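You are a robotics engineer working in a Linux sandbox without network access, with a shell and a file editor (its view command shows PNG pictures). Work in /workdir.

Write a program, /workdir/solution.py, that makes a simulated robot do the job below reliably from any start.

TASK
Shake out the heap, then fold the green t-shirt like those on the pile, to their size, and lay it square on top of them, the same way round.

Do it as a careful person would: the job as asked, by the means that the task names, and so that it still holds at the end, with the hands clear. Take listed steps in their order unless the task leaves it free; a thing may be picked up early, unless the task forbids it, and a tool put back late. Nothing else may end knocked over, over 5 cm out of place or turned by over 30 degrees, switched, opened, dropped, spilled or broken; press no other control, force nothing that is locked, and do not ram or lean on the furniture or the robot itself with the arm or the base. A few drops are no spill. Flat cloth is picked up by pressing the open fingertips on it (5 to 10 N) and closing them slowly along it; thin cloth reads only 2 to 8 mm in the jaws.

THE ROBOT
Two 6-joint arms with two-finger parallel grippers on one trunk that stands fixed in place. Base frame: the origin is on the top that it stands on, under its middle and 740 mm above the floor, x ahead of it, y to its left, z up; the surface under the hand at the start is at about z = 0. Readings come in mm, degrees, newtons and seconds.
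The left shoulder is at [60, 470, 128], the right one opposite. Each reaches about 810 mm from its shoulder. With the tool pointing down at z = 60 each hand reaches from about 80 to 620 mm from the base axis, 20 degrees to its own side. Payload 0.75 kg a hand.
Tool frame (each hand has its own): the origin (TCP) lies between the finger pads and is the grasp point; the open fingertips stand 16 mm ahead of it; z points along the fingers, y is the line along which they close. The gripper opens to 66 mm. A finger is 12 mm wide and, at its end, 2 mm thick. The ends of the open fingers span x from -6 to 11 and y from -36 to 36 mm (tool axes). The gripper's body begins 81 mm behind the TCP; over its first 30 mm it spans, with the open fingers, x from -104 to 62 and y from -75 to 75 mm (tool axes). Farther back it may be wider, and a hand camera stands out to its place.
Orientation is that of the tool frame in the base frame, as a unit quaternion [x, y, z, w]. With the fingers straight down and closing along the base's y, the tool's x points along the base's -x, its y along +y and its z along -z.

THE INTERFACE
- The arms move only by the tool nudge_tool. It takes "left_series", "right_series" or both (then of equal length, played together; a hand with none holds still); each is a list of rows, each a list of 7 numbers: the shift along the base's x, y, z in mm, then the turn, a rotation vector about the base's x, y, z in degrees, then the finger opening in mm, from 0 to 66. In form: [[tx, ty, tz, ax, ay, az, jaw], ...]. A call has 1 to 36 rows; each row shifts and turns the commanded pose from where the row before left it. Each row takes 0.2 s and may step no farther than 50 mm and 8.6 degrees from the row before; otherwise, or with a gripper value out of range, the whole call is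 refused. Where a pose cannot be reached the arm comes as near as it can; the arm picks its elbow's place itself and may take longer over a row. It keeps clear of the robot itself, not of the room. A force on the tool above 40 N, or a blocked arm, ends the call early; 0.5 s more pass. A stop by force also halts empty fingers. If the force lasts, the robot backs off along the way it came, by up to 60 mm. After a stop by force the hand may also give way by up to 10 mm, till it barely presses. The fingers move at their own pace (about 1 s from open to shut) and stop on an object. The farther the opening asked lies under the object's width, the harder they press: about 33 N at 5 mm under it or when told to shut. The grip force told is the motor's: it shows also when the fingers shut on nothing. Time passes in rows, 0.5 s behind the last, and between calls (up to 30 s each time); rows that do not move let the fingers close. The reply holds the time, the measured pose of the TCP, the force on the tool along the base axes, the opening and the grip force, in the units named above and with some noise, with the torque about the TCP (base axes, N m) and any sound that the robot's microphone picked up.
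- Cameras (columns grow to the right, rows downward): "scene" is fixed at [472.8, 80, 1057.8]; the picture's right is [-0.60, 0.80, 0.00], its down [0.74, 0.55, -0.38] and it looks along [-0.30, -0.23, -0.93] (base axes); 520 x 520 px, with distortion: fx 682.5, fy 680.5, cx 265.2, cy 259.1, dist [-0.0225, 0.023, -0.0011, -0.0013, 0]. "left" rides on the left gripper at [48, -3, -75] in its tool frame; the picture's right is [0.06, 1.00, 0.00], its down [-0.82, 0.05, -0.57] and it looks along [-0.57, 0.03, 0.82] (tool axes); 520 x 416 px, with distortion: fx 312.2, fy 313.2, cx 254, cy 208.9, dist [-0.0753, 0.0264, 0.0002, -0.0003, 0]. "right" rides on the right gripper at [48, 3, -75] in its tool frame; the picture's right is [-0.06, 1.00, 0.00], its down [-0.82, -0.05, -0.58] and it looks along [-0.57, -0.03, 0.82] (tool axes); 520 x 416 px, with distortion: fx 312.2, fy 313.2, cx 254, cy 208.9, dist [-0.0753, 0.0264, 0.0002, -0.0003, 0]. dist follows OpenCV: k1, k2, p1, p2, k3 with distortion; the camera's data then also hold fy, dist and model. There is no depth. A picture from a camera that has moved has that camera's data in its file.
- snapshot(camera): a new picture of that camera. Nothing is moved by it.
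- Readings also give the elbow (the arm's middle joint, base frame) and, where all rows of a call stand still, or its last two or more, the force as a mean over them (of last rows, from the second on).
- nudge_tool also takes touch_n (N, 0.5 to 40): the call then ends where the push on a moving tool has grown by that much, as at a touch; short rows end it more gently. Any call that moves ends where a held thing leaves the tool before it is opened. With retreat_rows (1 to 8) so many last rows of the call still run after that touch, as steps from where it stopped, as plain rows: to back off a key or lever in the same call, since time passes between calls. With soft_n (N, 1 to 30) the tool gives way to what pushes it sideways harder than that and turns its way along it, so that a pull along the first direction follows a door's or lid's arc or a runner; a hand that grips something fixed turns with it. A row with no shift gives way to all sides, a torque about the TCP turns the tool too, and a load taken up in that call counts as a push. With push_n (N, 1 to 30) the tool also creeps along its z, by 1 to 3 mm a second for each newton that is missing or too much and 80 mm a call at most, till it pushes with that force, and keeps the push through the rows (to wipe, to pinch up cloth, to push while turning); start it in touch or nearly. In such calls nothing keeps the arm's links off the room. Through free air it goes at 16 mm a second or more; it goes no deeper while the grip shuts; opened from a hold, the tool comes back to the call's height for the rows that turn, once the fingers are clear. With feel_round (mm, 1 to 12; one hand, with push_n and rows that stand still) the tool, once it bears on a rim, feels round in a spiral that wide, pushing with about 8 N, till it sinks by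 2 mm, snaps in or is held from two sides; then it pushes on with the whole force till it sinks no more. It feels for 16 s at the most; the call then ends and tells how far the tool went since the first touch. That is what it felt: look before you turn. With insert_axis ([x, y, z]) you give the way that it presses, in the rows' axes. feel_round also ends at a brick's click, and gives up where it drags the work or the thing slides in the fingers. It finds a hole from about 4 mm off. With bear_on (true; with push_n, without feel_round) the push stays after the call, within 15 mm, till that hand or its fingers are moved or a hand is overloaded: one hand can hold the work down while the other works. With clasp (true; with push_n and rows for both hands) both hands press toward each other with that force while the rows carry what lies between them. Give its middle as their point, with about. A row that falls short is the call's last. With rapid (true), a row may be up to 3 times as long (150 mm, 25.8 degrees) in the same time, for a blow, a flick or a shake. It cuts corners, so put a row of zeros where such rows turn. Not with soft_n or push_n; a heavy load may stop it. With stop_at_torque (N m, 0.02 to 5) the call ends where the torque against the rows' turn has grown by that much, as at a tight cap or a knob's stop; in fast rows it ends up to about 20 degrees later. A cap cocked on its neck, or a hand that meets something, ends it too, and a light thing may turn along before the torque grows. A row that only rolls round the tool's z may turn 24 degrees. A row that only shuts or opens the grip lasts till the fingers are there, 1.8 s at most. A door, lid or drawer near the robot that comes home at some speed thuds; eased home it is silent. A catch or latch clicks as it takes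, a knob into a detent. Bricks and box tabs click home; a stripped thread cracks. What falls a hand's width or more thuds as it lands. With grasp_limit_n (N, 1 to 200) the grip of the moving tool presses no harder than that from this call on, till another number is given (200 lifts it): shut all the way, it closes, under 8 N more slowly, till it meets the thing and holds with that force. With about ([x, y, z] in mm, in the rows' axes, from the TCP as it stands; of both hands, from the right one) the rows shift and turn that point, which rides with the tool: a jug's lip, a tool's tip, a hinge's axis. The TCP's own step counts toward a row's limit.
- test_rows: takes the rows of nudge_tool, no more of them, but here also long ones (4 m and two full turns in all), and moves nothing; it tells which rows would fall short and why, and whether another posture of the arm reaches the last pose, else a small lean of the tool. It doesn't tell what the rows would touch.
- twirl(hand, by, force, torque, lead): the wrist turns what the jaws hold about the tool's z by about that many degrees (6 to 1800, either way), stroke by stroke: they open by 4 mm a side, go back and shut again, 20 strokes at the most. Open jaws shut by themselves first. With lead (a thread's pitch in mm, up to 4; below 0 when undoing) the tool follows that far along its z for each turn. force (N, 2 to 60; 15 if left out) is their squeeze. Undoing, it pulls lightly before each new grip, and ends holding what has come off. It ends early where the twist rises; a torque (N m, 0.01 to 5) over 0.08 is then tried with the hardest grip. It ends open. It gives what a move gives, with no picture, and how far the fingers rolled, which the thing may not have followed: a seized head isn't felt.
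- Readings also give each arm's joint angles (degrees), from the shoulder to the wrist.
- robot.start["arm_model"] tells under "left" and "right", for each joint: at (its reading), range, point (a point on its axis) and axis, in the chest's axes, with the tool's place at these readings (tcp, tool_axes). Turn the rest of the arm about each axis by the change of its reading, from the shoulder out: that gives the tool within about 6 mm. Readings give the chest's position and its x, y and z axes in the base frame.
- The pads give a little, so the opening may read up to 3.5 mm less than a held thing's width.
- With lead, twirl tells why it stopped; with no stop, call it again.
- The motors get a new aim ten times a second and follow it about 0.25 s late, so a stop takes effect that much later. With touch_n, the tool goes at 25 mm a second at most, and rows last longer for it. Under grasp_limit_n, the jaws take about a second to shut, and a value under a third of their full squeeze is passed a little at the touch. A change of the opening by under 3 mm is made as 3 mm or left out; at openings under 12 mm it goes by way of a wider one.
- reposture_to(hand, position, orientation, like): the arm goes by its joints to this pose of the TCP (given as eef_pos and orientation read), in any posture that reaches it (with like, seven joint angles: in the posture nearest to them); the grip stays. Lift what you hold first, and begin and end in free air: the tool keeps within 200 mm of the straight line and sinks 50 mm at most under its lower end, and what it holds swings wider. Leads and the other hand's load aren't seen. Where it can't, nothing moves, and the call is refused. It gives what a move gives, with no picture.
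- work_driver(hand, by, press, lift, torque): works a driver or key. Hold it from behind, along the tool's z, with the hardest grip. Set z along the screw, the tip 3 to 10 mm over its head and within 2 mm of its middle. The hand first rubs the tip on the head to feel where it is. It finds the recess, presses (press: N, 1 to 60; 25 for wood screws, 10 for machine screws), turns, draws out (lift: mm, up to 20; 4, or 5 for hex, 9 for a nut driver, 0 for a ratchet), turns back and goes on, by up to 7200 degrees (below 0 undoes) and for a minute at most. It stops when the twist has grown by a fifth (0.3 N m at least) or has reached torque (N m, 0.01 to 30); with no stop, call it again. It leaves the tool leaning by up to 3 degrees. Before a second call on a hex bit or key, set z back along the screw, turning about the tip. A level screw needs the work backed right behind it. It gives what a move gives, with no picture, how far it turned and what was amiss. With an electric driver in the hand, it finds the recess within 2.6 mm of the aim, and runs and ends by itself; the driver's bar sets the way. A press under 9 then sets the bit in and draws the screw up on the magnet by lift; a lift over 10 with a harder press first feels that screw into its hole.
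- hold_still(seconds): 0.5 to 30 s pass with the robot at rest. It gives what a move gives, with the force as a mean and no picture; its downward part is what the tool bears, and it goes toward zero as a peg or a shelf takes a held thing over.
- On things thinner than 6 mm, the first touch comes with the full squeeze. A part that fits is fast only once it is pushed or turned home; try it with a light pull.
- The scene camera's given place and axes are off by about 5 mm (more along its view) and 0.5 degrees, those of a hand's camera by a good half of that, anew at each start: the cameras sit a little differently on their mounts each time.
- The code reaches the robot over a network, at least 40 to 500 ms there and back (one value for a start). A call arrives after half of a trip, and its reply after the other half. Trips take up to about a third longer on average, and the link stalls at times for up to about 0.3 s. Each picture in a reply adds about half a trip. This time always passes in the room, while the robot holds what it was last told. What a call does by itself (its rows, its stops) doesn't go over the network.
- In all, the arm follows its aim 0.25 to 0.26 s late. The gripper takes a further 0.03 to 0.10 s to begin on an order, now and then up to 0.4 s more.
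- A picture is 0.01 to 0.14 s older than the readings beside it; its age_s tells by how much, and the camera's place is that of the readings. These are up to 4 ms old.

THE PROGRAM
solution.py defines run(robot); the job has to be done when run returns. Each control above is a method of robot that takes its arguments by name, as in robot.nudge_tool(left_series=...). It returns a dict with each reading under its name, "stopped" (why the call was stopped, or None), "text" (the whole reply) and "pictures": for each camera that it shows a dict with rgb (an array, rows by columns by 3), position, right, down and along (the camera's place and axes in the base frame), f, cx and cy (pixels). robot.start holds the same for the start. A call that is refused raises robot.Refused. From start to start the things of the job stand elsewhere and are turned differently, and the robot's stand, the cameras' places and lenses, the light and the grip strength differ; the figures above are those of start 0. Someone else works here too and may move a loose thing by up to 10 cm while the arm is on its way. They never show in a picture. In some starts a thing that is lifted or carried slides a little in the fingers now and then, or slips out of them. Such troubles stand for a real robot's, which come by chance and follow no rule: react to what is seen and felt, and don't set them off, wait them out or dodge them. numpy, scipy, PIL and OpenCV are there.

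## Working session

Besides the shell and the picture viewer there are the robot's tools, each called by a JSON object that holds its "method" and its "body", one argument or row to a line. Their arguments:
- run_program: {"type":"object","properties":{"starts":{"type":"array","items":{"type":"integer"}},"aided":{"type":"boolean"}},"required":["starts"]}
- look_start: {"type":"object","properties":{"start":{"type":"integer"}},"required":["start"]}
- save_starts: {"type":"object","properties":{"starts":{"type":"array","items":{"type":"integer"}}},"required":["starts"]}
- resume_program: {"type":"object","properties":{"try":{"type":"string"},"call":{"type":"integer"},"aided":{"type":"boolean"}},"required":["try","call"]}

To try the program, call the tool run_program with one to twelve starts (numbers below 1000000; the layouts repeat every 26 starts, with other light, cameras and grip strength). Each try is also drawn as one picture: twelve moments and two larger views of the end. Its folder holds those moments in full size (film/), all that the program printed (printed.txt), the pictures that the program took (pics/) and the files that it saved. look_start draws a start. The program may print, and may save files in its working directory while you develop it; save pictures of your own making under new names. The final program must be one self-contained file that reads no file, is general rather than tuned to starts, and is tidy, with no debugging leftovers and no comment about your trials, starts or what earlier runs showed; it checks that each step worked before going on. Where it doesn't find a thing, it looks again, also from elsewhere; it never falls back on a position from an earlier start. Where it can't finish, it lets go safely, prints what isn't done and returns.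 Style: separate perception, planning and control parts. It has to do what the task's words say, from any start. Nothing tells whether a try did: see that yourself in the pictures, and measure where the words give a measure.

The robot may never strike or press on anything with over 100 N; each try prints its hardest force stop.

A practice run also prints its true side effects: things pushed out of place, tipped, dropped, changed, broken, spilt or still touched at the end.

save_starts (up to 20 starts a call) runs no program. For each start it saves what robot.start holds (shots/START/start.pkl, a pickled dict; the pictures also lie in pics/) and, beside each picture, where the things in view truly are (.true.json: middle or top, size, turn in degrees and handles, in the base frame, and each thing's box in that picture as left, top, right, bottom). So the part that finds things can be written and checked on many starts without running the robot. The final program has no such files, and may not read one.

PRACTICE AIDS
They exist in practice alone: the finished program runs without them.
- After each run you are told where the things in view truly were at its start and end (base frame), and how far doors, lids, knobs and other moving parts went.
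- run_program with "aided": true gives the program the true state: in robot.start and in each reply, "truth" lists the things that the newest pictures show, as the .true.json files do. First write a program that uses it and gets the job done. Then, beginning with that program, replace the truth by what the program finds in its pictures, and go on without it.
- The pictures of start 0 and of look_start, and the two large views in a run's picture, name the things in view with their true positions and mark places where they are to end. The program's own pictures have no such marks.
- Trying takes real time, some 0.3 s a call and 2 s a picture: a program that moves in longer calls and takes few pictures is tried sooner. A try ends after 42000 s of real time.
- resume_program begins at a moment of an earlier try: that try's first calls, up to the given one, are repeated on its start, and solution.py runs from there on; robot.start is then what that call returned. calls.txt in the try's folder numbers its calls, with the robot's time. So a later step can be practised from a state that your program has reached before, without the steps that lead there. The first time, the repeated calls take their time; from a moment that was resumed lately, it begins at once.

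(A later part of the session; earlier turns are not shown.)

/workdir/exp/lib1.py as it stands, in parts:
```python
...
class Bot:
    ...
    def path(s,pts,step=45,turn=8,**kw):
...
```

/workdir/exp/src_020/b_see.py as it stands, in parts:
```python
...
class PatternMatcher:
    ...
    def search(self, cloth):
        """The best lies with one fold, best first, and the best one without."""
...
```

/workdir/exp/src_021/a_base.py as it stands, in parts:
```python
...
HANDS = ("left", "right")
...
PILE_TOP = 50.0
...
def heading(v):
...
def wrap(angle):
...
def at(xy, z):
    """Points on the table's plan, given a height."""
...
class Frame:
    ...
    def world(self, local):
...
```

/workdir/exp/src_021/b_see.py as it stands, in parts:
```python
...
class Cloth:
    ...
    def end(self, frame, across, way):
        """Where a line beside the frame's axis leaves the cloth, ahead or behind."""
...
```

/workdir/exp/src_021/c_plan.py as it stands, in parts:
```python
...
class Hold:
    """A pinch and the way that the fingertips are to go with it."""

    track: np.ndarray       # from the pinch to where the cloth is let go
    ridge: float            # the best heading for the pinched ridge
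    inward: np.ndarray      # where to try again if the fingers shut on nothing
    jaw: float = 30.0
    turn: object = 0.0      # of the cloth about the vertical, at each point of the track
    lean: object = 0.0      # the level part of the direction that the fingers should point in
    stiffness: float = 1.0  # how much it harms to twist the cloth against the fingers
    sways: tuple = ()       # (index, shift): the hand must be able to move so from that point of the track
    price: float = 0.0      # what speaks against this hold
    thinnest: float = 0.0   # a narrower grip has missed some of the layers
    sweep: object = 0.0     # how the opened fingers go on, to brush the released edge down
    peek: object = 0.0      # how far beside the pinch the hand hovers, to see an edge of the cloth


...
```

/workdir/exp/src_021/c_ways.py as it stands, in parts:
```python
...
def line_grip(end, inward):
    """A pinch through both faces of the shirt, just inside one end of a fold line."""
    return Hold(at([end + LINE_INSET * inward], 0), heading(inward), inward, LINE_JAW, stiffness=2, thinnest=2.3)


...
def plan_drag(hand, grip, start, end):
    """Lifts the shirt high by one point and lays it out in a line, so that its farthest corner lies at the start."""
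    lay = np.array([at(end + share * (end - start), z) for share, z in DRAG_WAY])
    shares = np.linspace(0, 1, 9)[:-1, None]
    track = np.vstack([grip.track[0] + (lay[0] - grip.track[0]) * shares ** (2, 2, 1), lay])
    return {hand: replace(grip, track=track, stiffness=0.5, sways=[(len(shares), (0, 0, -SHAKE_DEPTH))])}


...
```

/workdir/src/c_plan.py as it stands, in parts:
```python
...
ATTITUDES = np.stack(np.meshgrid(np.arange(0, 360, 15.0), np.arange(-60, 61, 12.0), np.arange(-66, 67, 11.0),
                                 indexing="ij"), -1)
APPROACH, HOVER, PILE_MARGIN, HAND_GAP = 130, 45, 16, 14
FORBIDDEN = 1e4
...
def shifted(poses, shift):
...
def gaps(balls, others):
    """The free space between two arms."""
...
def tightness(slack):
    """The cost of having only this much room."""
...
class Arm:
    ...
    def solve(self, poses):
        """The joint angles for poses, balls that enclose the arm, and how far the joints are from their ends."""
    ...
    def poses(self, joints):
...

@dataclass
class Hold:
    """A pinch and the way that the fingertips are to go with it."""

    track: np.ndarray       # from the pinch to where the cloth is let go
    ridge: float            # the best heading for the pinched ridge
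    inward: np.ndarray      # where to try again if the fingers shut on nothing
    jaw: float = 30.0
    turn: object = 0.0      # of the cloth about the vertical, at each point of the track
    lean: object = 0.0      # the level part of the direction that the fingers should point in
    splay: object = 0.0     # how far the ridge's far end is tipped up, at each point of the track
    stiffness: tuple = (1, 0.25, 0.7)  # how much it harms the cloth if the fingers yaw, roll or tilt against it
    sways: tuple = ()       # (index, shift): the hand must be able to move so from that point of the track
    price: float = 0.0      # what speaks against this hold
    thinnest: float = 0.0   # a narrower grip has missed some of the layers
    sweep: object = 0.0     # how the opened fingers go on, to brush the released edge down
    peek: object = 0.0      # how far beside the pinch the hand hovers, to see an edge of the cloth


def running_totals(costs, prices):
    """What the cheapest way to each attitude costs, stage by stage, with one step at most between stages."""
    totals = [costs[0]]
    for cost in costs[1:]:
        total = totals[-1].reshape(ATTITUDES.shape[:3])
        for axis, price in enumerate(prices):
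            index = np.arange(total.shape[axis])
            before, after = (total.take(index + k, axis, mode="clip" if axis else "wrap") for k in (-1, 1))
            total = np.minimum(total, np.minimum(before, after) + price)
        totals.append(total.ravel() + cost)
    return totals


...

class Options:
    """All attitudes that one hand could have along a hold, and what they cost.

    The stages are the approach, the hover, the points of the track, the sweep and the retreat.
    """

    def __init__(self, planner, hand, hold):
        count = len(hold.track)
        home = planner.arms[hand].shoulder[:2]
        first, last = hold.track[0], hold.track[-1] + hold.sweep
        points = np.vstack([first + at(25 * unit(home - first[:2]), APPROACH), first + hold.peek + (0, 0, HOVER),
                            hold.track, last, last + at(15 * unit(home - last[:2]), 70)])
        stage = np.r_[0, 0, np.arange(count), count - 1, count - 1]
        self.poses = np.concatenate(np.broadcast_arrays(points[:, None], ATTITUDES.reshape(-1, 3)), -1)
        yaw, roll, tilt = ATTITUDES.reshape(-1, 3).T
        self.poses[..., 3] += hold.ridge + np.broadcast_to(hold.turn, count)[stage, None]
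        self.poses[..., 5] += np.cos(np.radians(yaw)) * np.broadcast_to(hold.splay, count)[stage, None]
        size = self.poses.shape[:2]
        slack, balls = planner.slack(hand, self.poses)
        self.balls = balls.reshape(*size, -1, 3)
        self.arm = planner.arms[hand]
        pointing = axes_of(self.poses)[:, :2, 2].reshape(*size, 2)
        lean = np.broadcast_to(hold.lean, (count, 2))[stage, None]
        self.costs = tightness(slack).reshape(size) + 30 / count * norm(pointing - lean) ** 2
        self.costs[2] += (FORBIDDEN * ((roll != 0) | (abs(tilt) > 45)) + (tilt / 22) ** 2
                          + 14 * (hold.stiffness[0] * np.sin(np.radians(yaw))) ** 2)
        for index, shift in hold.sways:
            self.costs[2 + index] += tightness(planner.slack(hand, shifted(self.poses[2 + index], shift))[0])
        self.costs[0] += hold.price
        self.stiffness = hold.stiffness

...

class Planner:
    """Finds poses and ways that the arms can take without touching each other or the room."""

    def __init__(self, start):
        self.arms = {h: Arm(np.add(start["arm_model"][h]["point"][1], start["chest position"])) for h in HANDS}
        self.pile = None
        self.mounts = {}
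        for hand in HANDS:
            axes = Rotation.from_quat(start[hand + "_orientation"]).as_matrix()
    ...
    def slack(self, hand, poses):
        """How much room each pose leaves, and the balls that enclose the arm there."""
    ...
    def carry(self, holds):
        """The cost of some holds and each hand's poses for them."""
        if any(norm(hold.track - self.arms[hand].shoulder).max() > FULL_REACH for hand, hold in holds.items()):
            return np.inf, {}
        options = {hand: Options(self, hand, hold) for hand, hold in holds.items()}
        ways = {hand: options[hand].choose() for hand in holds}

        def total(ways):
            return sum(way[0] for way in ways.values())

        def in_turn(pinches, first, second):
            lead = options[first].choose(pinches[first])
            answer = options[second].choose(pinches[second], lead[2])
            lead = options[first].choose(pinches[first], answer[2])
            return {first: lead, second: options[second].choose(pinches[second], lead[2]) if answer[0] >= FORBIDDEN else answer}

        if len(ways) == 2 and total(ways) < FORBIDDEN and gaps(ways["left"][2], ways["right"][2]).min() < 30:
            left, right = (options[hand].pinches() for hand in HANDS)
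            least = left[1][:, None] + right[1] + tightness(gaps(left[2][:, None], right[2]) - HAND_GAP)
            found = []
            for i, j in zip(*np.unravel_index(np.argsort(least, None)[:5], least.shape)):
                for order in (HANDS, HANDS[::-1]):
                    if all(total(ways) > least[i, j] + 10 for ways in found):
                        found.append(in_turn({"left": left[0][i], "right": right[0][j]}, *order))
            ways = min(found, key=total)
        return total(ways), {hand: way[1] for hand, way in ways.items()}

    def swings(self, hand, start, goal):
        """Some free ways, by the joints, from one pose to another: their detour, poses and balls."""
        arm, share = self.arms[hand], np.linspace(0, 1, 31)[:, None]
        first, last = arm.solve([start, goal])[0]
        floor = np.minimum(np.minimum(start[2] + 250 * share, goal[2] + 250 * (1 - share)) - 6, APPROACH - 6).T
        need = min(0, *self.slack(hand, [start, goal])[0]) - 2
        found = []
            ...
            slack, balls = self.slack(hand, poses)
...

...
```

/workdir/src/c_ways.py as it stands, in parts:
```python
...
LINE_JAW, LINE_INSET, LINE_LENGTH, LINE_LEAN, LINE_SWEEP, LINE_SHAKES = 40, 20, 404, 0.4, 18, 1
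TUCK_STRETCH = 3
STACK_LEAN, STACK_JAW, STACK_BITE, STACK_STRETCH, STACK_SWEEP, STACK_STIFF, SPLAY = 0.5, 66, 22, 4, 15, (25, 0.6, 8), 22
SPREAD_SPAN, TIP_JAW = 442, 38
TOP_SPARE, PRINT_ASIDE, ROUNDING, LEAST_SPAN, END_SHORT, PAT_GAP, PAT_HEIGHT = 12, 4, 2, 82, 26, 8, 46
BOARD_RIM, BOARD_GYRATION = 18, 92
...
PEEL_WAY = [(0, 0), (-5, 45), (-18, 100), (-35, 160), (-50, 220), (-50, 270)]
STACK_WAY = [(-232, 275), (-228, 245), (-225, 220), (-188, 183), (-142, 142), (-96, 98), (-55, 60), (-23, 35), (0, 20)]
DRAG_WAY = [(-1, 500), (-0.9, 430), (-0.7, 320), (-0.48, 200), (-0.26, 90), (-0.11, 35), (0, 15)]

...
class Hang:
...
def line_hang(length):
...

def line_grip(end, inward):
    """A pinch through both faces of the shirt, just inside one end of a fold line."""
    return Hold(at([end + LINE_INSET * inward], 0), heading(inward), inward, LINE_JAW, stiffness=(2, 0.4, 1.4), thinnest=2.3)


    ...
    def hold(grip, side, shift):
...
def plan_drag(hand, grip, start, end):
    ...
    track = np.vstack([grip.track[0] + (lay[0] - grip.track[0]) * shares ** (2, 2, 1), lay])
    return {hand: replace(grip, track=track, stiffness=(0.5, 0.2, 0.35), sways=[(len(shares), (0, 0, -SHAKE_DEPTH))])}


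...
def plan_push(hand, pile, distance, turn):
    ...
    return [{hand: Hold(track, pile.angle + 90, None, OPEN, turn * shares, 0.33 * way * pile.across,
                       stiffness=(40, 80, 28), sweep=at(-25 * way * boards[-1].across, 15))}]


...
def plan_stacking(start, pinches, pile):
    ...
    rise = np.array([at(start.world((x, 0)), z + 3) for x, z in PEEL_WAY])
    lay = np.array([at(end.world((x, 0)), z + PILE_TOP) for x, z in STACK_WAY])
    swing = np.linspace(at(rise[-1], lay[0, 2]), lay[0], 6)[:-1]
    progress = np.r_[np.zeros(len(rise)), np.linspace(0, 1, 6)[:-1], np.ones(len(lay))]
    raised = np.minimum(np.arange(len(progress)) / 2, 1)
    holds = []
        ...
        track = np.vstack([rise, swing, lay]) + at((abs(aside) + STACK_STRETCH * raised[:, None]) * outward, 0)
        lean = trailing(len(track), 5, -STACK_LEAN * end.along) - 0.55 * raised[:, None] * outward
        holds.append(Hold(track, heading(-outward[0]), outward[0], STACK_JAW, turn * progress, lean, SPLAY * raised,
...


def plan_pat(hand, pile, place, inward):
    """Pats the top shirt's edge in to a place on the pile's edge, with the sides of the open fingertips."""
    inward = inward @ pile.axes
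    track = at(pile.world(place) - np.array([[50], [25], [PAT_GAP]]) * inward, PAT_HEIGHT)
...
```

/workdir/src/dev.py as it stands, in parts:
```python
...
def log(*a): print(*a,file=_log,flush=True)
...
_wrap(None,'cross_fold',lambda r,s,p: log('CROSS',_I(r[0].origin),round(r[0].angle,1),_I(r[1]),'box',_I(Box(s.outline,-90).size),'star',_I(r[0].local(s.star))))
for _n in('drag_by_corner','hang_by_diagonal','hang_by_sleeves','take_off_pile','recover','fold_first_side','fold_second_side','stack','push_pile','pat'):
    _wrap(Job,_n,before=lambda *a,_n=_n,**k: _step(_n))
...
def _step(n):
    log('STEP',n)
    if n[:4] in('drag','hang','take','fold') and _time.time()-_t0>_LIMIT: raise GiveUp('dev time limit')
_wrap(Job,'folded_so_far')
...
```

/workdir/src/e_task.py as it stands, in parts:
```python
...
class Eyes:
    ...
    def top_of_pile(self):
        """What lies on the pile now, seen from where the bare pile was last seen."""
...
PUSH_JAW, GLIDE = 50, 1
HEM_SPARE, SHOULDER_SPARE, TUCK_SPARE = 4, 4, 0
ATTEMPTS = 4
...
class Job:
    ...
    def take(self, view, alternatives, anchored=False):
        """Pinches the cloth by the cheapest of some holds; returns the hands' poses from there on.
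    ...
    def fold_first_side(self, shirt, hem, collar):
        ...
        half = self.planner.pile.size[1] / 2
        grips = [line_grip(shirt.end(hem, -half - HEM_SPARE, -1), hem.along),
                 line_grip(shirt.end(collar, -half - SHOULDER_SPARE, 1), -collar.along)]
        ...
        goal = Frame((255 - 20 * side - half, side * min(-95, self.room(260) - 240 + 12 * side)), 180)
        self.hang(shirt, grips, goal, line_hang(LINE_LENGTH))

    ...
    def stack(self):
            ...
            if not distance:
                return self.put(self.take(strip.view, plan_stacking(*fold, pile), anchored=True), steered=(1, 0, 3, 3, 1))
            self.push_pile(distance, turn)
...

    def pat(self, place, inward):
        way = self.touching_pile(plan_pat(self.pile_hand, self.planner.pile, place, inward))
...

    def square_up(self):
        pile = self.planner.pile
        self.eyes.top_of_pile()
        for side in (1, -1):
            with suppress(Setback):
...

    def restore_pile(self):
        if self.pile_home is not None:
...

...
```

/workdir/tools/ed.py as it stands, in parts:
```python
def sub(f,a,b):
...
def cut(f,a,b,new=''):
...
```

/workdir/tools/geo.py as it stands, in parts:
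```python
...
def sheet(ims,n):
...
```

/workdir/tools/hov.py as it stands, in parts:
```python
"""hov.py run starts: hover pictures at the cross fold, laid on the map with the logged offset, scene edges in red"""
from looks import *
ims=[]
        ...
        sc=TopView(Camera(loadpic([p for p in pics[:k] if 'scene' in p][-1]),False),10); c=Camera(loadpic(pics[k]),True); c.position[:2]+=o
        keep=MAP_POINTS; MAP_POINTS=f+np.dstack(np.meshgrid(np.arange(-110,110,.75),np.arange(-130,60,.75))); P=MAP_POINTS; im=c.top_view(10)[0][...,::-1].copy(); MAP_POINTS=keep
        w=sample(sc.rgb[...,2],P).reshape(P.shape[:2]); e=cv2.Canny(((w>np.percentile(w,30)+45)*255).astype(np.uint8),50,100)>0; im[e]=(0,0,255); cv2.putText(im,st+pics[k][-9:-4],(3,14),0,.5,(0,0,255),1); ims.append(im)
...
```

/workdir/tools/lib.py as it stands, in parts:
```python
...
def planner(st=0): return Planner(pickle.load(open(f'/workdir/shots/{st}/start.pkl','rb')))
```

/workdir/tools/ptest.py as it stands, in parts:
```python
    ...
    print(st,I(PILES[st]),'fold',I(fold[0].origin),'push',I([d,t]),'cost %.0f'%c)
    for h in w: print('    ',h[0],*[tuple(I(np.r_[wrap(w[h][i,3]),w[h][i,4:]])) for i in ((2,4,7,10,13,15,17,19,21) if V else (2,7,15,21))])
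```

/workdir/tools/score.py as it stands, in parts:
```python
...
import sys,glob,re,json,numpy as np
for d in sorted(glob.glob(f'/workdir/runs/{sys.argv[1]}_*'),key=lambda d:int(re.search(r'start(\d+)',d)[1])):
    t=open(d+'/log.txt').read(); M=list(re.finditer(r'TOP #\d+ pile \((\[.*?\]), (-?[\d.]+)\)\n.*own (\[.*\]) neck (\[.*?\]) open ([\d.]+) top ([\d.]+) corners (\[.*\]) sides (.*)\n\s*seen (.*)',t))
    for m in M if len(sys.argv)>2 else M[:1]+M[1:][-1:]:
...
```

View /workdir/view/a.png

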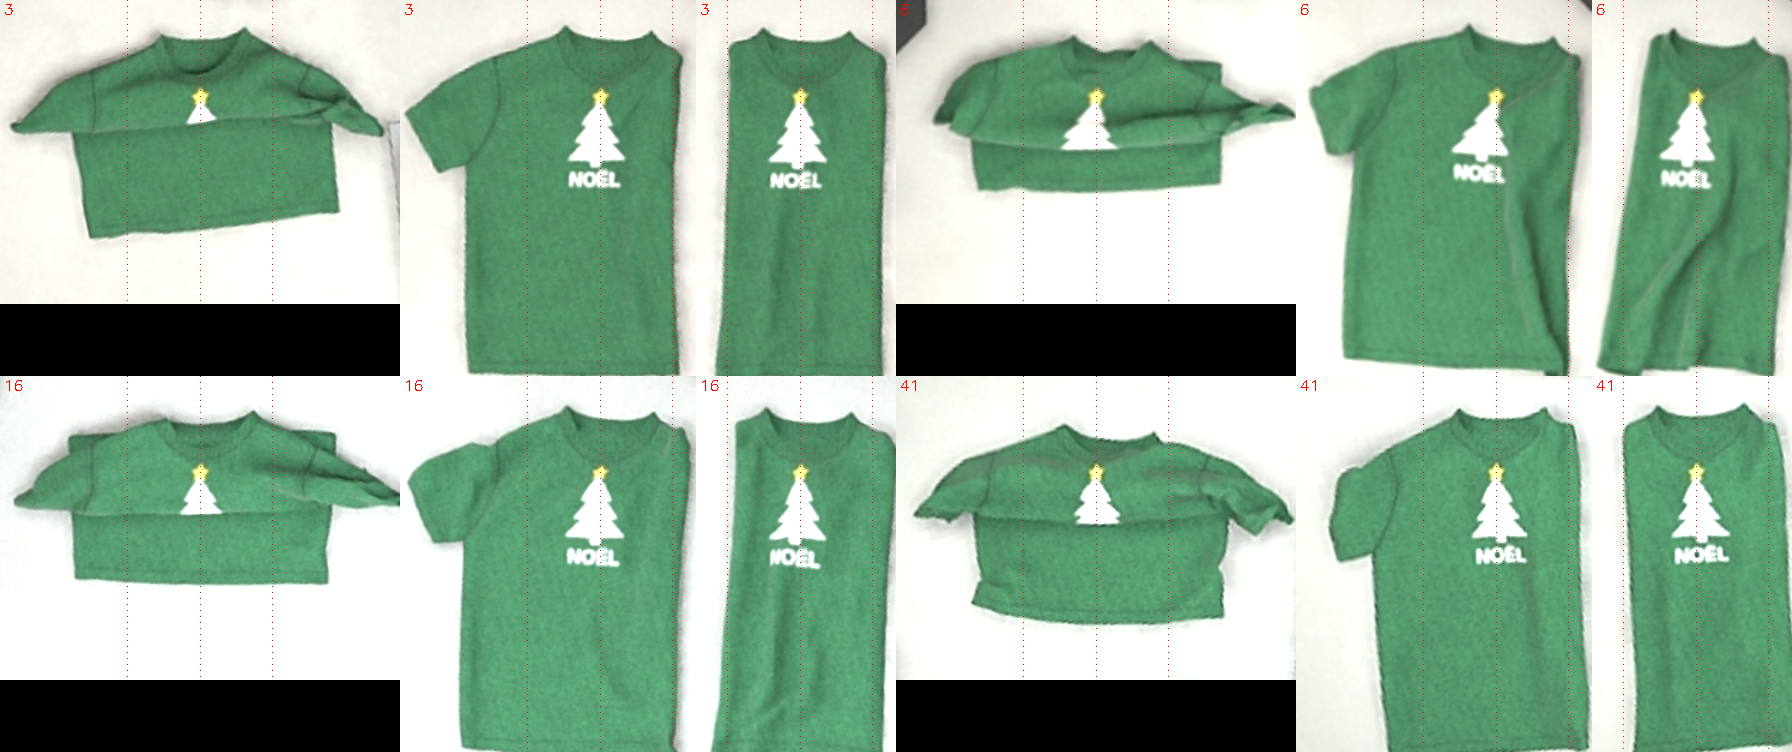

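```bash
cd /workdir/tools && export OMP_NUM_THREADS=1 && sed -i 's/^from looks import \*/from looks import *; import looks as LK/; s/keep=MAP_POINTS; MAP_POINTS=f+/keep=LK.MAP_POINTS; LK.MAP_POINTS=f+/; s/P=MAP_POINTS; im/P=LK.MAP_POINTS; im/; s/copy(); MAP_POINTS=keep/copy(); LK.MAP_POINTS=keep/' hov.py && python hov.py 021 0 3 16 25 41 19
```

```text
(no output)
```

View /workdir/view/a.png

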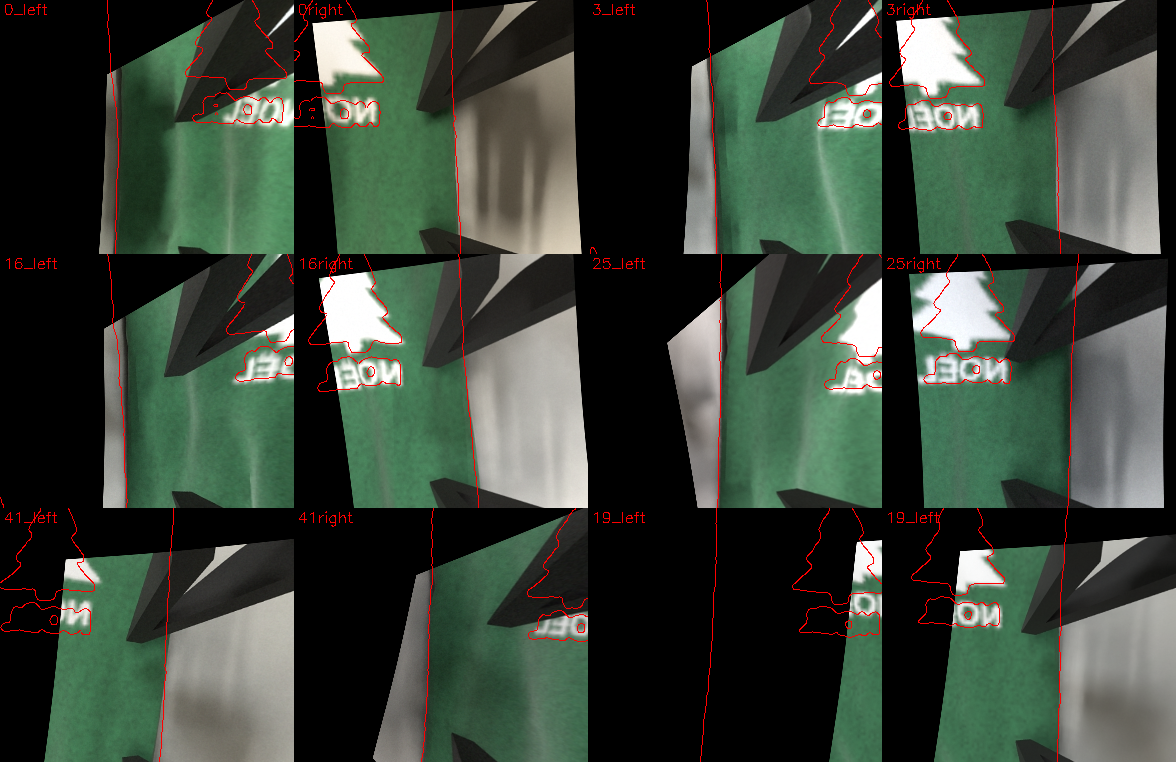

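```bash
cd /workdir/tools && export OMP_NUM_THREADS=1 && python - <<'E'
from ed import *
cut('c_ways.py','STACK_WAY = [','DRAG_WAY','''STACK_WAY = [(-217, 268), (-216, 240), (-213, 215), (-195, 191), (-172, 167), (-135, 132), (-96, 96), (-55, 58),
             (-23, 33), (0, 20)]
''')
sub('e_task.py','steered=(1, 0, 3, 3, 1)','steered=(1, 1, 1, 1, 3, 1)')
sub('c_ways.py','12, 4, 2, 82, 26, 8, 46','12, 4, 2, 82, 22, 8, 46')
sub('c_ways.py','(25, 0.6, 8), 22','(25, 0.6, 8), 33')
E
cat > res.py <<'E'
"""res.py run: compact log of a resumed stacking"""
import sys,glob,re,os
t=open(glob.glob(f'/workdir/runs/{sys.argv[1]}_*')[0]+'/log.txt').read(); t=t[t.index('CROSS'):]
for l in t.split('\n'):
    l=re.sub(r' F\[[^]]*\]| t[\d.]+ w\d+','',l.replace(', ',','))
    if l.startswith('carry') or 'shut' in l or 'SETB' in l or 'Error' in l or '!' in l: print('\n'+l.strip()[:150],end='')
    if 'HANG' in l:
        K=eval(re.search(r'HANG (\S+)',l)[1]); y=sorted(k[1] for k in K); print(' | y',y[0],y[-1],'neck',re.search(r'neck (\S+)',l)[1][1:-1],end='')
print(); sys.stdout.flush(); os.system(f'python score.py {sys.argv[1]}')
E
python make.py resume "
pile(325,258,-172.9); offsets((14,-6),(12,-12)); _S['watch']=1
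job.stack(); job.eyes.top_of_pile()
"
```

```text
[]
```

{"method": "resume_program", "body": {
  "try": "021_start16",
  "call": 89,
  "aided": true
}}

```text
start 16: the program ran to its end; ended at 258 s after 38 calls; force stops 0; side effects: none; picture: runs/023_start16/film.png
truly, at the start (base frame, mm): green t-shirt middle [183.0, -42.0, 32.0], its own corners (two of the hem, then the upper outer ends) [[262.0, -52.0, 1.0], [189.0, -47.0, 1.0], [152.0, 63.0, 1.0], [224.0, -128.0, 1.0]], the middle of its top edge [105.0, -5.0, 5.0], 21% lying open; folded green t-shirt middle [322.0, 291.0, 39.0], turned 105.0 degrees; folded green t-shirt middle [312.0, 280.0, 18.0], turned 102.0 degrees; pile board middle [318.0, 285.0, 4.0], turned 103.0 degrees
truly, at the end (base frame, mm): green t-shirt middle [345.0, 254.0, 65.0], its own corners (two of the hem, then the upper outer ends) [[308.0, 190.0, 59.0], [252.0, 313.0, 58.0], [285.0, 275.0, 61.0], [295.0, 260.0, 64.0]], the middle of its top edge [230.0, 224.0, 51.0], 31% lying open; folded green t-shirt middle [328.0, 258.0, 39.0], turned 96.0 degrees; folded green t-shirt middle [316.0, 248.0, 18.0], turned 93.0 degrees; pile board middle [323.0, 252.0, 4.0], turned 95.0 degrees
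```

```bash
cd /workdir/tools; python res.py 023
```

```text
shut #19 | l [161,-90,-1] c[162,-90,13,-3,0,11] w7.2 | r [273,-83,2] c[281,-81,12,-3,0,-33] w7.4
carry #20 | l [191,303,281] c[191,303,286,-82,-36,22] w6.5 | r [203,185,279] c[206,187,289,-82,24,-55] w6.2 | y -93 92 neck [-1,-8,78]
carry #22 | l [192,303,262] c[193,303,265,-82,-36,22] w6.5 | r [206,188,263] c[213,189,273,-82,24,-55] w6.2 | y -93 88 neck [2,-15,61]
carry #24 | l [210,304,238] c[212,305,240,-82,-36,22] w6.5 | r [228,188,240] c[234,190,250,-82,24,-55] w6.2 | y -96 91 neck [-9,-16,38]
carry #26 | l [235,310,212] c[236,310,215,-82,-36,22] w6.5 | r [250,192,214] c[256,195,226,-82,24,-55] w6.2 | y -103 91 neck [-39,-17,17]
carry #28 | l [272,314,179] c[273,313,181,-82,-24,22] w6.5 | r [287,196,174] c[292,201,193,-82,24,-55] w6.2 | y -101 98 neck [-95,-2,7]
carry #30 | l [377,328,74] c[382,328,81,-82,-24,22] w6.5 | r [394,214,82] c[403,217,101,-82,24,-55] w6.2 | y -105 98 neck [-181,-17,31]
carry #32 | l [404,330,65] c[410,331,72,-82,-24,22] w6.7 | r [417,221,77] c[429,219,88,-82,36,-55] w6.2 | y -116 101 neck [-193,-27,51]
16 [[-104,-92],[-118,90],[89,-105],[84,111]] hem [[27,66],[70,-63]] neck [101,24] top 91 over [3,20] [10,14] fill 0.85 star [36,20]
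```

```bash
cd /workdir/tools && export OMP_NUM_THREADS=1 && python - <<'E'
from ed import *
sub('c_plan.py','''    stiffness: tuple = (1, 0.25, 0.7)  # how much it harms the cloth if the fingers yaw, roll or tilt against it
''','''    stiffness: float = 1.0  # how much it harms to twist the cloth against the fingers
''')
cut('c_plan.py','def running_totals','class Options','''def cheapest_attitudes(costs):
    """The cheapest way through the grid of attitudes, one step at most from each stage to the next.

    Returns what the way from each first attitude costs, and the best of these ways.
    """
    totals, shape = [costs[-1]], ATTITUDES.shape[:3]
    for cost in costs[-2::-1]:
        total = totals[-1].reshape(shape)
        for axis, price in enumerate(STEP_PRICES):
            index = np.arange(shape[axis])
            before, after = (total.take(index + k, axis, mode="clip" if axis else "wrap") for k in (-1, 1))
            total = np.minimum(total, np.minimum(before, after) + price)
        totals.append(total.ravel() + cost)
    steps = np.array(list(itertools.product((-1, 0, 1), repeat=3)))
    way = [np.argmin(totals[-1])]
    for total in totals[-2::-1]:
        near = np.ravel_multi_index((np.unravel_index(way[-1], shape) + steps).T, shape, mode=("wrap", "clip", "clip"))
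        way.append(near[np.argmin(total[near] + abs(steps) @ STEP_PRICES)])
    return totals[-1], way


''')
sub('c_plan.py','APPROACH, HOVER, PILE_MARGIN, HAND_GAP','STEP_PRICES = 1.2, 0.3, 0.8\nAPPROACH, HOVER, PILE_MARGIN, HAND_GAP')
cut('c_plan.py','        self.costs[2] += (FORBIDDEN * ((roll','class Planner','''        self.costs[2:-2][hold.track[:, 2] == first[2]] += FORBIDDEN * (roll != 0)
        self.costs[2] += (self.costs[1] + FORBIDDEN * (abs(tilt) > 45) + (tilt / 22) ** 2
                          + 14 * (hold.stiffness * np.sin(np.radians(yaw))) ** 2 + hold.price)
        for index, shift in hold.sways:
            self.costs[2 + index] += tightness(planner.slack(hand, shifted(self.poses[2 + index], shift))[0])
        self.firmness = max(hold.stiffness - 1, 0) * stage[:, None] / stage.sum()

    def alone(self):
        """The best ways from each of the most promising pinches, without regard to the other arm."""
        return [self.choose(pinch) for pinch in np.argsort(cheapest_attitudes(self.costs[2:])[0])[:24]]

    def choose(self, pinch, other=None):
        """The best way from this attitude at the pinch that keeps clear of the other arm's way."""
        yaw, _, tilt = (ATTITUDES.reshape(-1, 3) - ATTITUDES.reshape(-1, 3)[pinch]).T
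        costs = self.costs + self.firmness * ((wrap(yaw) / 15) ** 2 + (tilt / 20) ** 2)
        costs[2] += FORBIDDEN * (np.arange(len(yaw)) != pinch)
        for cost, balls, other_balls in zip(costs, self.balls, other.balls if other else ()):
            free = cost < FORBIDDEN
            cost[free] += tightness(gaps(balls[free], other_balls) - HAND_GAP)
        for _ in range(6):
            totals, way = cheapest_attitudes(np.delete(costs, 1, 0))
            chosen = np.arange(len(costs)), np.insert(way, 1, way[1])
            spin = self.spin[chosen]
            wraps = np.flatnonzero(abs(np.diff(spin)) > 180)
            if not len(wraps):
                break
            costs += FORBIDDEN * (abs(self.spin) > abs(spin[wraps[0]:wraps[0] + 2]).min() - 4)
        return Way(totals.min() + FORBIDDEN * len(wraps), pinch, self.poses[chosen], self.balls[chosen])


''')
sub('c_plan.py','''        self.arm = planner.arms[hand]
''','''        self.spin = planner.arms[hand].solve(self.poses)[0][:, 5].reshape(size)
''')
sub('c_plan.py','''def cheapest_attitudes(costs):''','''@dataclass
class Way:
    """How one hand goes along a hold."""

    cost: float
    pinch: int              # the attitude that it pinches in
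    poses: np.ndarray
    balls: np.ndarray       # that enclose the arm in each pose


def cheapest_attitudes(costs):''')
cut('c_plan.py','        ways = {hand: options[hand].choose() for hand','    def swings','''
        def total(ways):
            return sum(way.cost for way in ways.values())

        def least(ways):
            crowding = [tightness(gaps(a.balls[2], b.balls[2]) - HAND_GAP) for a, b in itertools.permutations(ways.values(), 2)]
            return total(ways) + sum(crowding)

        def give_way(ways, first, second):
            ways = dict(ways)
            for hand, other in ((first, second), (second, first), (first, second)):
                ways[hand] = options[hand].choose(ways[hand].pinch, ways[other])
            return ways

        pairings = sorted((dict(zip(holds, ways)) for ways in itertools.product(*(o.alone() for o in options.values()))), key=least)
        found = pairings[:1]
        if len(holds) == 2 and total(found[0]) < FORBIDDEN and gaps(*(way.balls for way in found[0].values())).min() < 30:
            found = []
            for ways, order in itertools.product(pairings[:4], (HANDS, HANDS[::-1])):
                if all(total(other) > least(ways) + 10 for other in found):
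                    found.append(give_way(ways, *order))
        best = min(found, key=total)
        return total(best), {hand: way.poses for hand, way in best.items()}

''')
sub('c_ways.py','stiffness=(2, 0.4, 1.4)','stiffness=2')
sub('c_ways.py','stiffness=(0.5, 0.2, 0.35)','stiffness=0.5')
sub('c_ways.py','stiffness=(40, 80, 28)','stiffness=60')
sub('c_ways.py','(25, 0.6, 8), 33','20, 28')
sub('c_ways.py',' - 0.55 * raised[:, None] * outward',' - 0.7 * raised[:, None] * outward')
sub('c_ways.py','raised = np.minimum(np.arange(len(progress)) / 2, 1)','raised = np.minimum(np.arange(len(progress)) / 3, 1)')
E
sed -i 's/(2,4,7,10,13,15,17,19,21)/(2,4,7,10,13,16,18,20,22)/' ptest.py; time python ptest.py v 1 7 8 15 19 21 0 16
```

```text
1 [80, -240, -10] fold [275, 102] push [0, 0] cost 126
     l (0, 0, -22) (0, -12, -30) (0, -48, -39) (32, -48, -50) (80, -48, -50) (80, -24, -50) (80, 0, -50) (80, 12, -50) (65, 24, -38)
     r (0, 0, 22) (0, 12, 30) (0, 24, 28) (47, 36, 27) (80, 36, 39) (80, 36, 39) (80, 48, 39) (95, 60, 38) (110, 48, 35)
7 [202, -261, -6] fold [275, 102] push [0, 0] cost 58
     l (0, 0, -22) (0, -24, -41) (0, -60, -50) (34, -60, -50) (84, -60, -61) (84, -48, -50) (84, -24, -50) (84, 0, -50) (84, 12, -50)
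     r (0, 0, 22) (0, 12, 30) (0, 24, 28) (34, 24, 28) (84, 24, 39) (84, 24, 39) (84, 24, 39) (84, 24, 39) (84, 36, 39)
8 [32, -204, 8] fold [275, 102] push [0, 0] cost 188
     l (-180, 0, 44) (-165, 12, 51) (-165, 36, 60) (-141, 24, 61) (-82, -12, 61) (-82, -48, 61) (-82, -60, 61) (-97, -60, 49) (-112, -48, 46)
     r (0, 0, 22) (0, 12, 30) (0, 24, 28) (39, 0, 28) (68, -36, 2) (68, -60, 13) (68, -60, 35) (98, -48, 50) (98, -24, 50)
15 [167, -267, -4] fold [275, 102] push [0, 0] cost 71
     l (0, 0, -22) (0, -24, -41) (0, -60, -50) (34, -48, -50) (86, -48, -61) (86, -24, -61) (86, 0, -61) (86, 12, -50) (86, 24, -50)
     r (0, 0, 22) (0, 12, 30) (0, 24, 28) (34, 24, 28) (86, 24, 39) (86, 24, 39) (86, 24, 39) (86, 36, 39) (101, 36, 38)
19 [133, -251, -1] fold [275, 102] push [0, 0] cost 82
     l (0, 0, -22) (0, -24, -41) (0, -60, -50) (36, -48, -50) (89, -36, -61) (89, 0, -61) (89, 24, -61) (89, 24, -50) (74, 12, -49)
     r (0, 0, 22) (0, 12, 30) (0, 24, 28) (36, 24, 28) (89, 24, 50) (89, 24, 50) (89, 24, 50) (89, 48, 39) (104, 48, 38)
21 [53, -236, 9] fold [275, 102] push [0, 0] cost 173
     l (-180, 0, 44) (-165, 12, 51) (-165, 36, 60) (-140, 24, 61) (-81, -12, 61) (-81, -48, 61) (-81, -60, 61) (-96, -48, 60) (-126, -24, 75)
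     r (0, 0, 22) (0, 12, 30) (0, 24, 28) (40, 24, 28) (99, 48, 50) (99, 60, 50) (99, 60, 50) (99, 60, 39) (114, 48, 27)
0 [375, 288, -170] fold [235, -88] push [60, -18] cost 47
     l (0, 0, 11) (0, -12, 19) (0, -48, 17) (-39, -36, 28) (-98, -24, 39) (-98, -12, 39) (-98, -12, 39) (-98, -12, 39) (-98, -12, 39)
     r (0, 0, -44) (0, 12, -52) (0, 48, -50) (-39, 24, -72) (-98, -12, -72) (-98, -36, -72) (-98, -36, -72) (-98, -12, -72) (-98, 0, -61)
16 [322, 291, -165] fold [235, -88] push [45, -14] cost 51
     l (0, 0, 11) (0, -12, 19) (0, -48, 17) (-35, -36, 17) (-89, -36, 39) (-89, -24, 39) (-89, -24, 39) (-89, -24, 39) (-89, -24, 39)
     r (0, 0, -44) (0, 12, -52) (0, 48, -50) (-35, 24, -72) (-89, -12, -72) (-89, -24, -72) (-89, -24, -72) (-89, 0, -72) (-89, 12, -61)
real	0m42.011s
user	0m38.619s
sys	0m3.278s
```

```bash
cd /workdir/tools && export OMP_NUM_THREADS=1 && cat > lk.py <<'E'
"""lk.py N scale run first starts: the saved map views of the shirt, with grips"""
import sys,glob,os,cv2,numpy as np
from geo import sheet
ims=[]; sl=slice(*[int(x) if x else None for x in sys.argv[4].split(':')])
for st in sys.argv[5:]:
    for f in sorted(glob.glob(f'/workdir/runs/{sys.argv[3]}_start{st}/look_???.png'))[sl]:
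        g=f[:-4]+'g.png'; im=cv2.imread(g if os.path.exists(g) else f)
        B=int(st)%26 in(1,7,8,15,19,21); im=im[170:510,70:360] if B else im[50:390,70:360]
        im=cv2.resize(np.ascontiguousarray(im.transpose(1,0,2)[::-1,::-1]),None,fx=float(sys.argv[2]),fy=float(sys.argv[2]),interpolation=cv2.INTER_AREA); im=cv2.convertScaleAbs(im,alpha=1.3)
        cv2.putText(im,st+' '+f[-7:-4],(3,14),0,.5,(0,0,255),1); ims.append(im)
cv2.imwrite('/workdir/view/a.png',sheet(ims,int(sys.argv[1])))
E
python story.py 021 13 22; python lk.py 6 0.8 021 1: 13 22
```

```text
13 sleeves first ![stopped in row 14 (left hand): the held thing left the tool; t] recover drag sleeves sleeves first second
22 sleeves first ![stopped in row 15 (left hand): the held thing left the tool; t] recover drag drag diagonal drag
```

View /workdir/view/a.png

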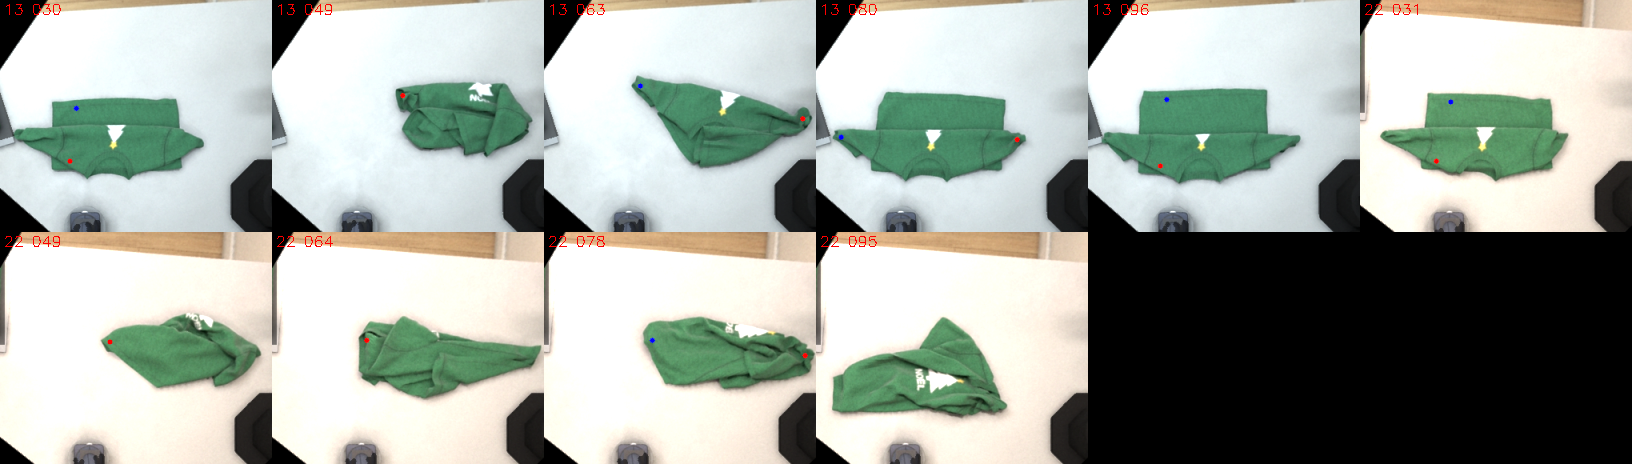

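```bash
cd /workdir/tools && export OMP_NUM_THREADS=1 && python widths.py 021 | cut -c1-200; python widths.py 020 | cut -c1-160; python - <<'E'
import glob,re,cv2,numpy as np
from geo import sheet
ims=[]
for d in sorted(glob.glob('/workdir/runs/021_*'),key=lambda d:int(re.search(r'start(\d+)',d)[1])):
    t=open(d+'/log.txt').read(); st=int(d.split('start')[1])
    for m in re.finditer(r'LOOK #(\d+) centre \[(\d+), (-?\d+)\].*\n.*\nSTEP fold_first',t):
        im=cv2.imread(d+'/look_%03dg.png'%int(m[1])); x,y=(int(m[2])+160)//2,(int(m[3])+560)//2
        im=np.ascontiguousarray(im[y-130:y+130,x-75:x+75].transpose(1,0,2)[::-1,::-1]); im=cv2.convertScaleAbs(cv2.resize(im,None,fx=1.3,fy=1.3),alpha=1.4); cv2.putText(im,str(st),(3,14),0,.5,(0,0,255),1); ims.append(im)
cv2.imwrite('/workdir/view/a.png',sheet(ims,5))
E
```

```text
0 hang 3.4|3.4  hang 3.4|4.2>3.4  tuck 3.8|4.6  stac 6.5|6.5
1 hang 3.2|3.6  hang 2.9|3.6  hang 4.0|3.6  tuck 3.2|3.6  stac 7.9>7.2|6.8>3.6
3 hang 3.8|3.5  hang 4.5>3.8|3.5  tuck 3.8|4.2  stac 6.3|6.6
6 hang 3.5|3.0>2.3  hang 3.2>2.7|4.4>3.9  tuck 3.6|3.5  stac 7.5>6.8|6.8>5.2
8 hang 4.3>3.8|3.6  hang 4.1>3.6|4.8>3.8  tuck 4.1>3.6|3.6  stac 6.2>5.5|4.8
10 hang 3.7|3.5>3.0  hang 3.0|3.7
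13 hang 2.3|5.2>4.1  hang 3.8|4.9>3.8,4.3  hang 3.2|4.3  hang 2.9|3.8  hang 3.5|8.1>2.9
16 hang 3.1|3.6  hang 5.0>2.9|3.8  hang 5.0>2.4|4.1>3.6  tuck 4.3>3.8|4.3  stac 7.0>6.5|7.2>6.7
19 hang 3.8|4.0  hang 4.0|5.0>4.2>4.8  tuck 4.2|4.2  stac 7.0|7.4>6.7
22 hang 2.8|3.9>3.4  hang 4.2|4.2>3.6,3.4>2.8,3.6  hang 2.8|4.5>3.9
25 hang 3.4|3.8  hang 3.6>3.1|4.3>3.8  tuck 4.1|4.3>3.6  stac 6.7>6.0|7.0>6.5
41 hang 3.0|2.3  hang 4.0|6.6>3.6  tuck 3.6|3.6  stac 7.3>6.6|6.6>5.0
1 
2 hang 3.8|3.0  hang 3.8|3.8  tuck 1.5|3.8
5 hang 3.8|3.6  hang 3.8|4.1  tuck 3.2|3.8  stac 5.8>5.2|5.6>2.7
7 hang 2.5|2.8  hang 3.5|4.1  hang 4.4|4.3  hang 3.7|4.0>3.5
9 hang 3.6|2.8  hang 3.8|4.0  tuck 3.6|3.4  stac 7.0>6.0|6.2>5.4
12 hang 3.4|3.1  hang 3.6|3.6  tuck 3.6|4.2  stac 6.2>5.3|5.9>5.3
15 hang 3.2|1.8  hang 3.6|4.0  hang 3.6|3.6  tuck 4.7|4.7>4.0  stac 5.0>4.3|6.1
17 hang 3.6|3.2  hang 3.2|2.9  tuck 4.3|3.6  stac 6.5|6.8
20 hang 3.1|3.1  hang 6.0>2.9|6.6>3.6  tuck 4.3|5.5  stac 6.6|7.0>6.4
22 hang 2.5|4.2>3.4  hang 4.5|3.9  tuck 3.9|4.5
23 hang 4.1|2.7  hang 4.1|3.7  tuck 3.1|4.1  stac 6.0>4.9|6.6>2.7
24 hang 2.8|3.0  hang 4.2|3.9  tuck 3.2|2.9  stac 5.5>4.7|5.0>4.5
```

View /workdir/view/a.png

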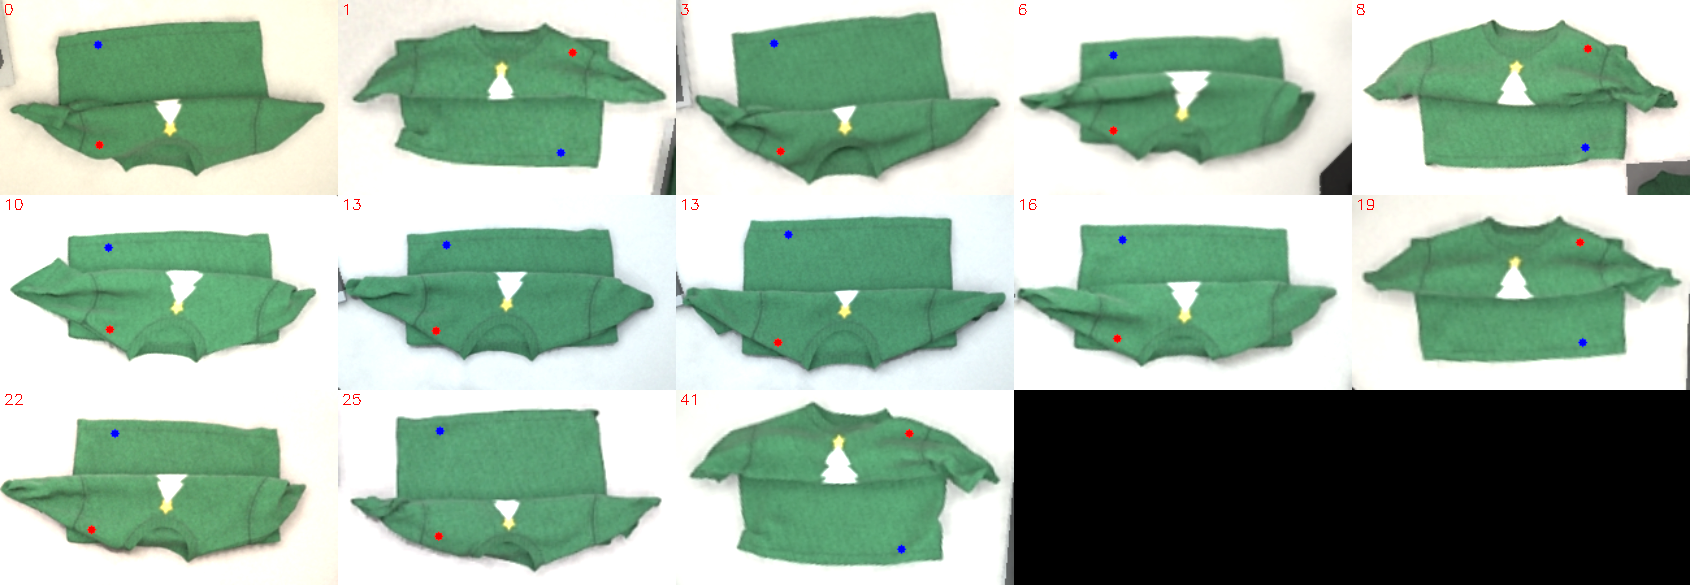

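```bash
cd /workdir/tools && export OMP_NUM_THREADS=1 && python - <<'E'
from ed import *
sub('c_ways.py','''def line_grip(end, inward):''','''def line_grip(end, inward, deeper=0):''')
sub('c_ways.py','Hold(at([end + LINE_INSET * inward], 0), heading(inward), inward, LINE_JAW,','Hold(at([end + (LINE_INSET + deeper) * inward], 0), heading(inward), inward, LINE_JAW + deeper,')
sub('e_task.py','-half - HEM_SPARE, -1), hem.along),','-half - HEM_SPARE, -1), hem.along, HEM_DEEPER),')
sub('e_task.py','line_hang(LINE_LENGTH))','line_hang(LINE_LENGTH - HEM_DEEPER))')
sub('e_task.py','HEM_SPARE, SHOULDER_SPARE, TUCK_SPARE = 4, 4, 0','HEM_SPARE, SHOULDER_SPARE, TUCK_SPARE, HEM_DEEPER = -4, -3, 3, 8')
cut('e_task.py','    def pat(self','    def restore_pile','''    def square_up(self):
        self.eyes.top_of_pile()

''')
cut('c_ways.py','\n\ndef plan_pat',None)
sub('c_ways.py','END_SHORT, PAT_GAP, PAT_HEIGHT = 12, 4, 2, 82, 22, 8, 46','END_SHORT, LAY_SCALE = 12, 4, 2, 94, 22, 1.0')
sub('c_ways.py','at(end.world((x, 0)), z + PILE_TOP)','at(end.world((x * LAY_SCALE, 0)), z + PILE_TOP)')
sub('dev.py',",'push_pile','pat'):",",'push_pile'):")
sub('dev.py',"    log('STEP',n)\n","    log('STEP',n); _S['watch']=n in('stack','push_pile')\n")
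E
python make.py 1='pass' 8='pass' 21='SPLAY=15' 19='LAY_SCALE=0.9' 7='SPLAY=15' 2='pass' 4='LAY_SCALE=0.9' 10='SPLAY=15' 11='LAY_SCALE=0.9;SPLAY=15' 14='LEAST_SPAN=116' 18='LEAST_SPAN=116;LAY_SCALE=0.9' 22='pass' && (python fake.py 1 21 10 & python fake.py 2 14 22; wait)
```

```text
[1, 8, 21, 19, 7, 2, 4, 10, 11, 14, 18, 22]
1 t 114 cpu 22 slack 0 gap 16 plan_stacking []
2 t 116 cpu 24 slack 5 gap 31 plan_stacking []
14 t 142 cpu 23 slack -12 gap 39 pushed ['FAKE slack left -12.0 [329. 458.  10. -68.  -0. -11.]', 'FAKE slack left -12.0 [391. 146.  10. -90.  -0. -11.]']
CRASH AttributeError("'Fake' object has no attribute 'reposture_to'")
22 t 0 cpu 0 slack 99 gap 99  []
21 t 116 cpu 26 slack -2 gap 15 plan_stacking []
10 t 154 cpu 25 slack -12 gap 50 pushed ['FAKE slack left -12.0 [395. 418.  10. -94.  -0.   0.]', 'FAKE slack left -12.0 [365. 165.   9. -99.  -0. -22.]']
```

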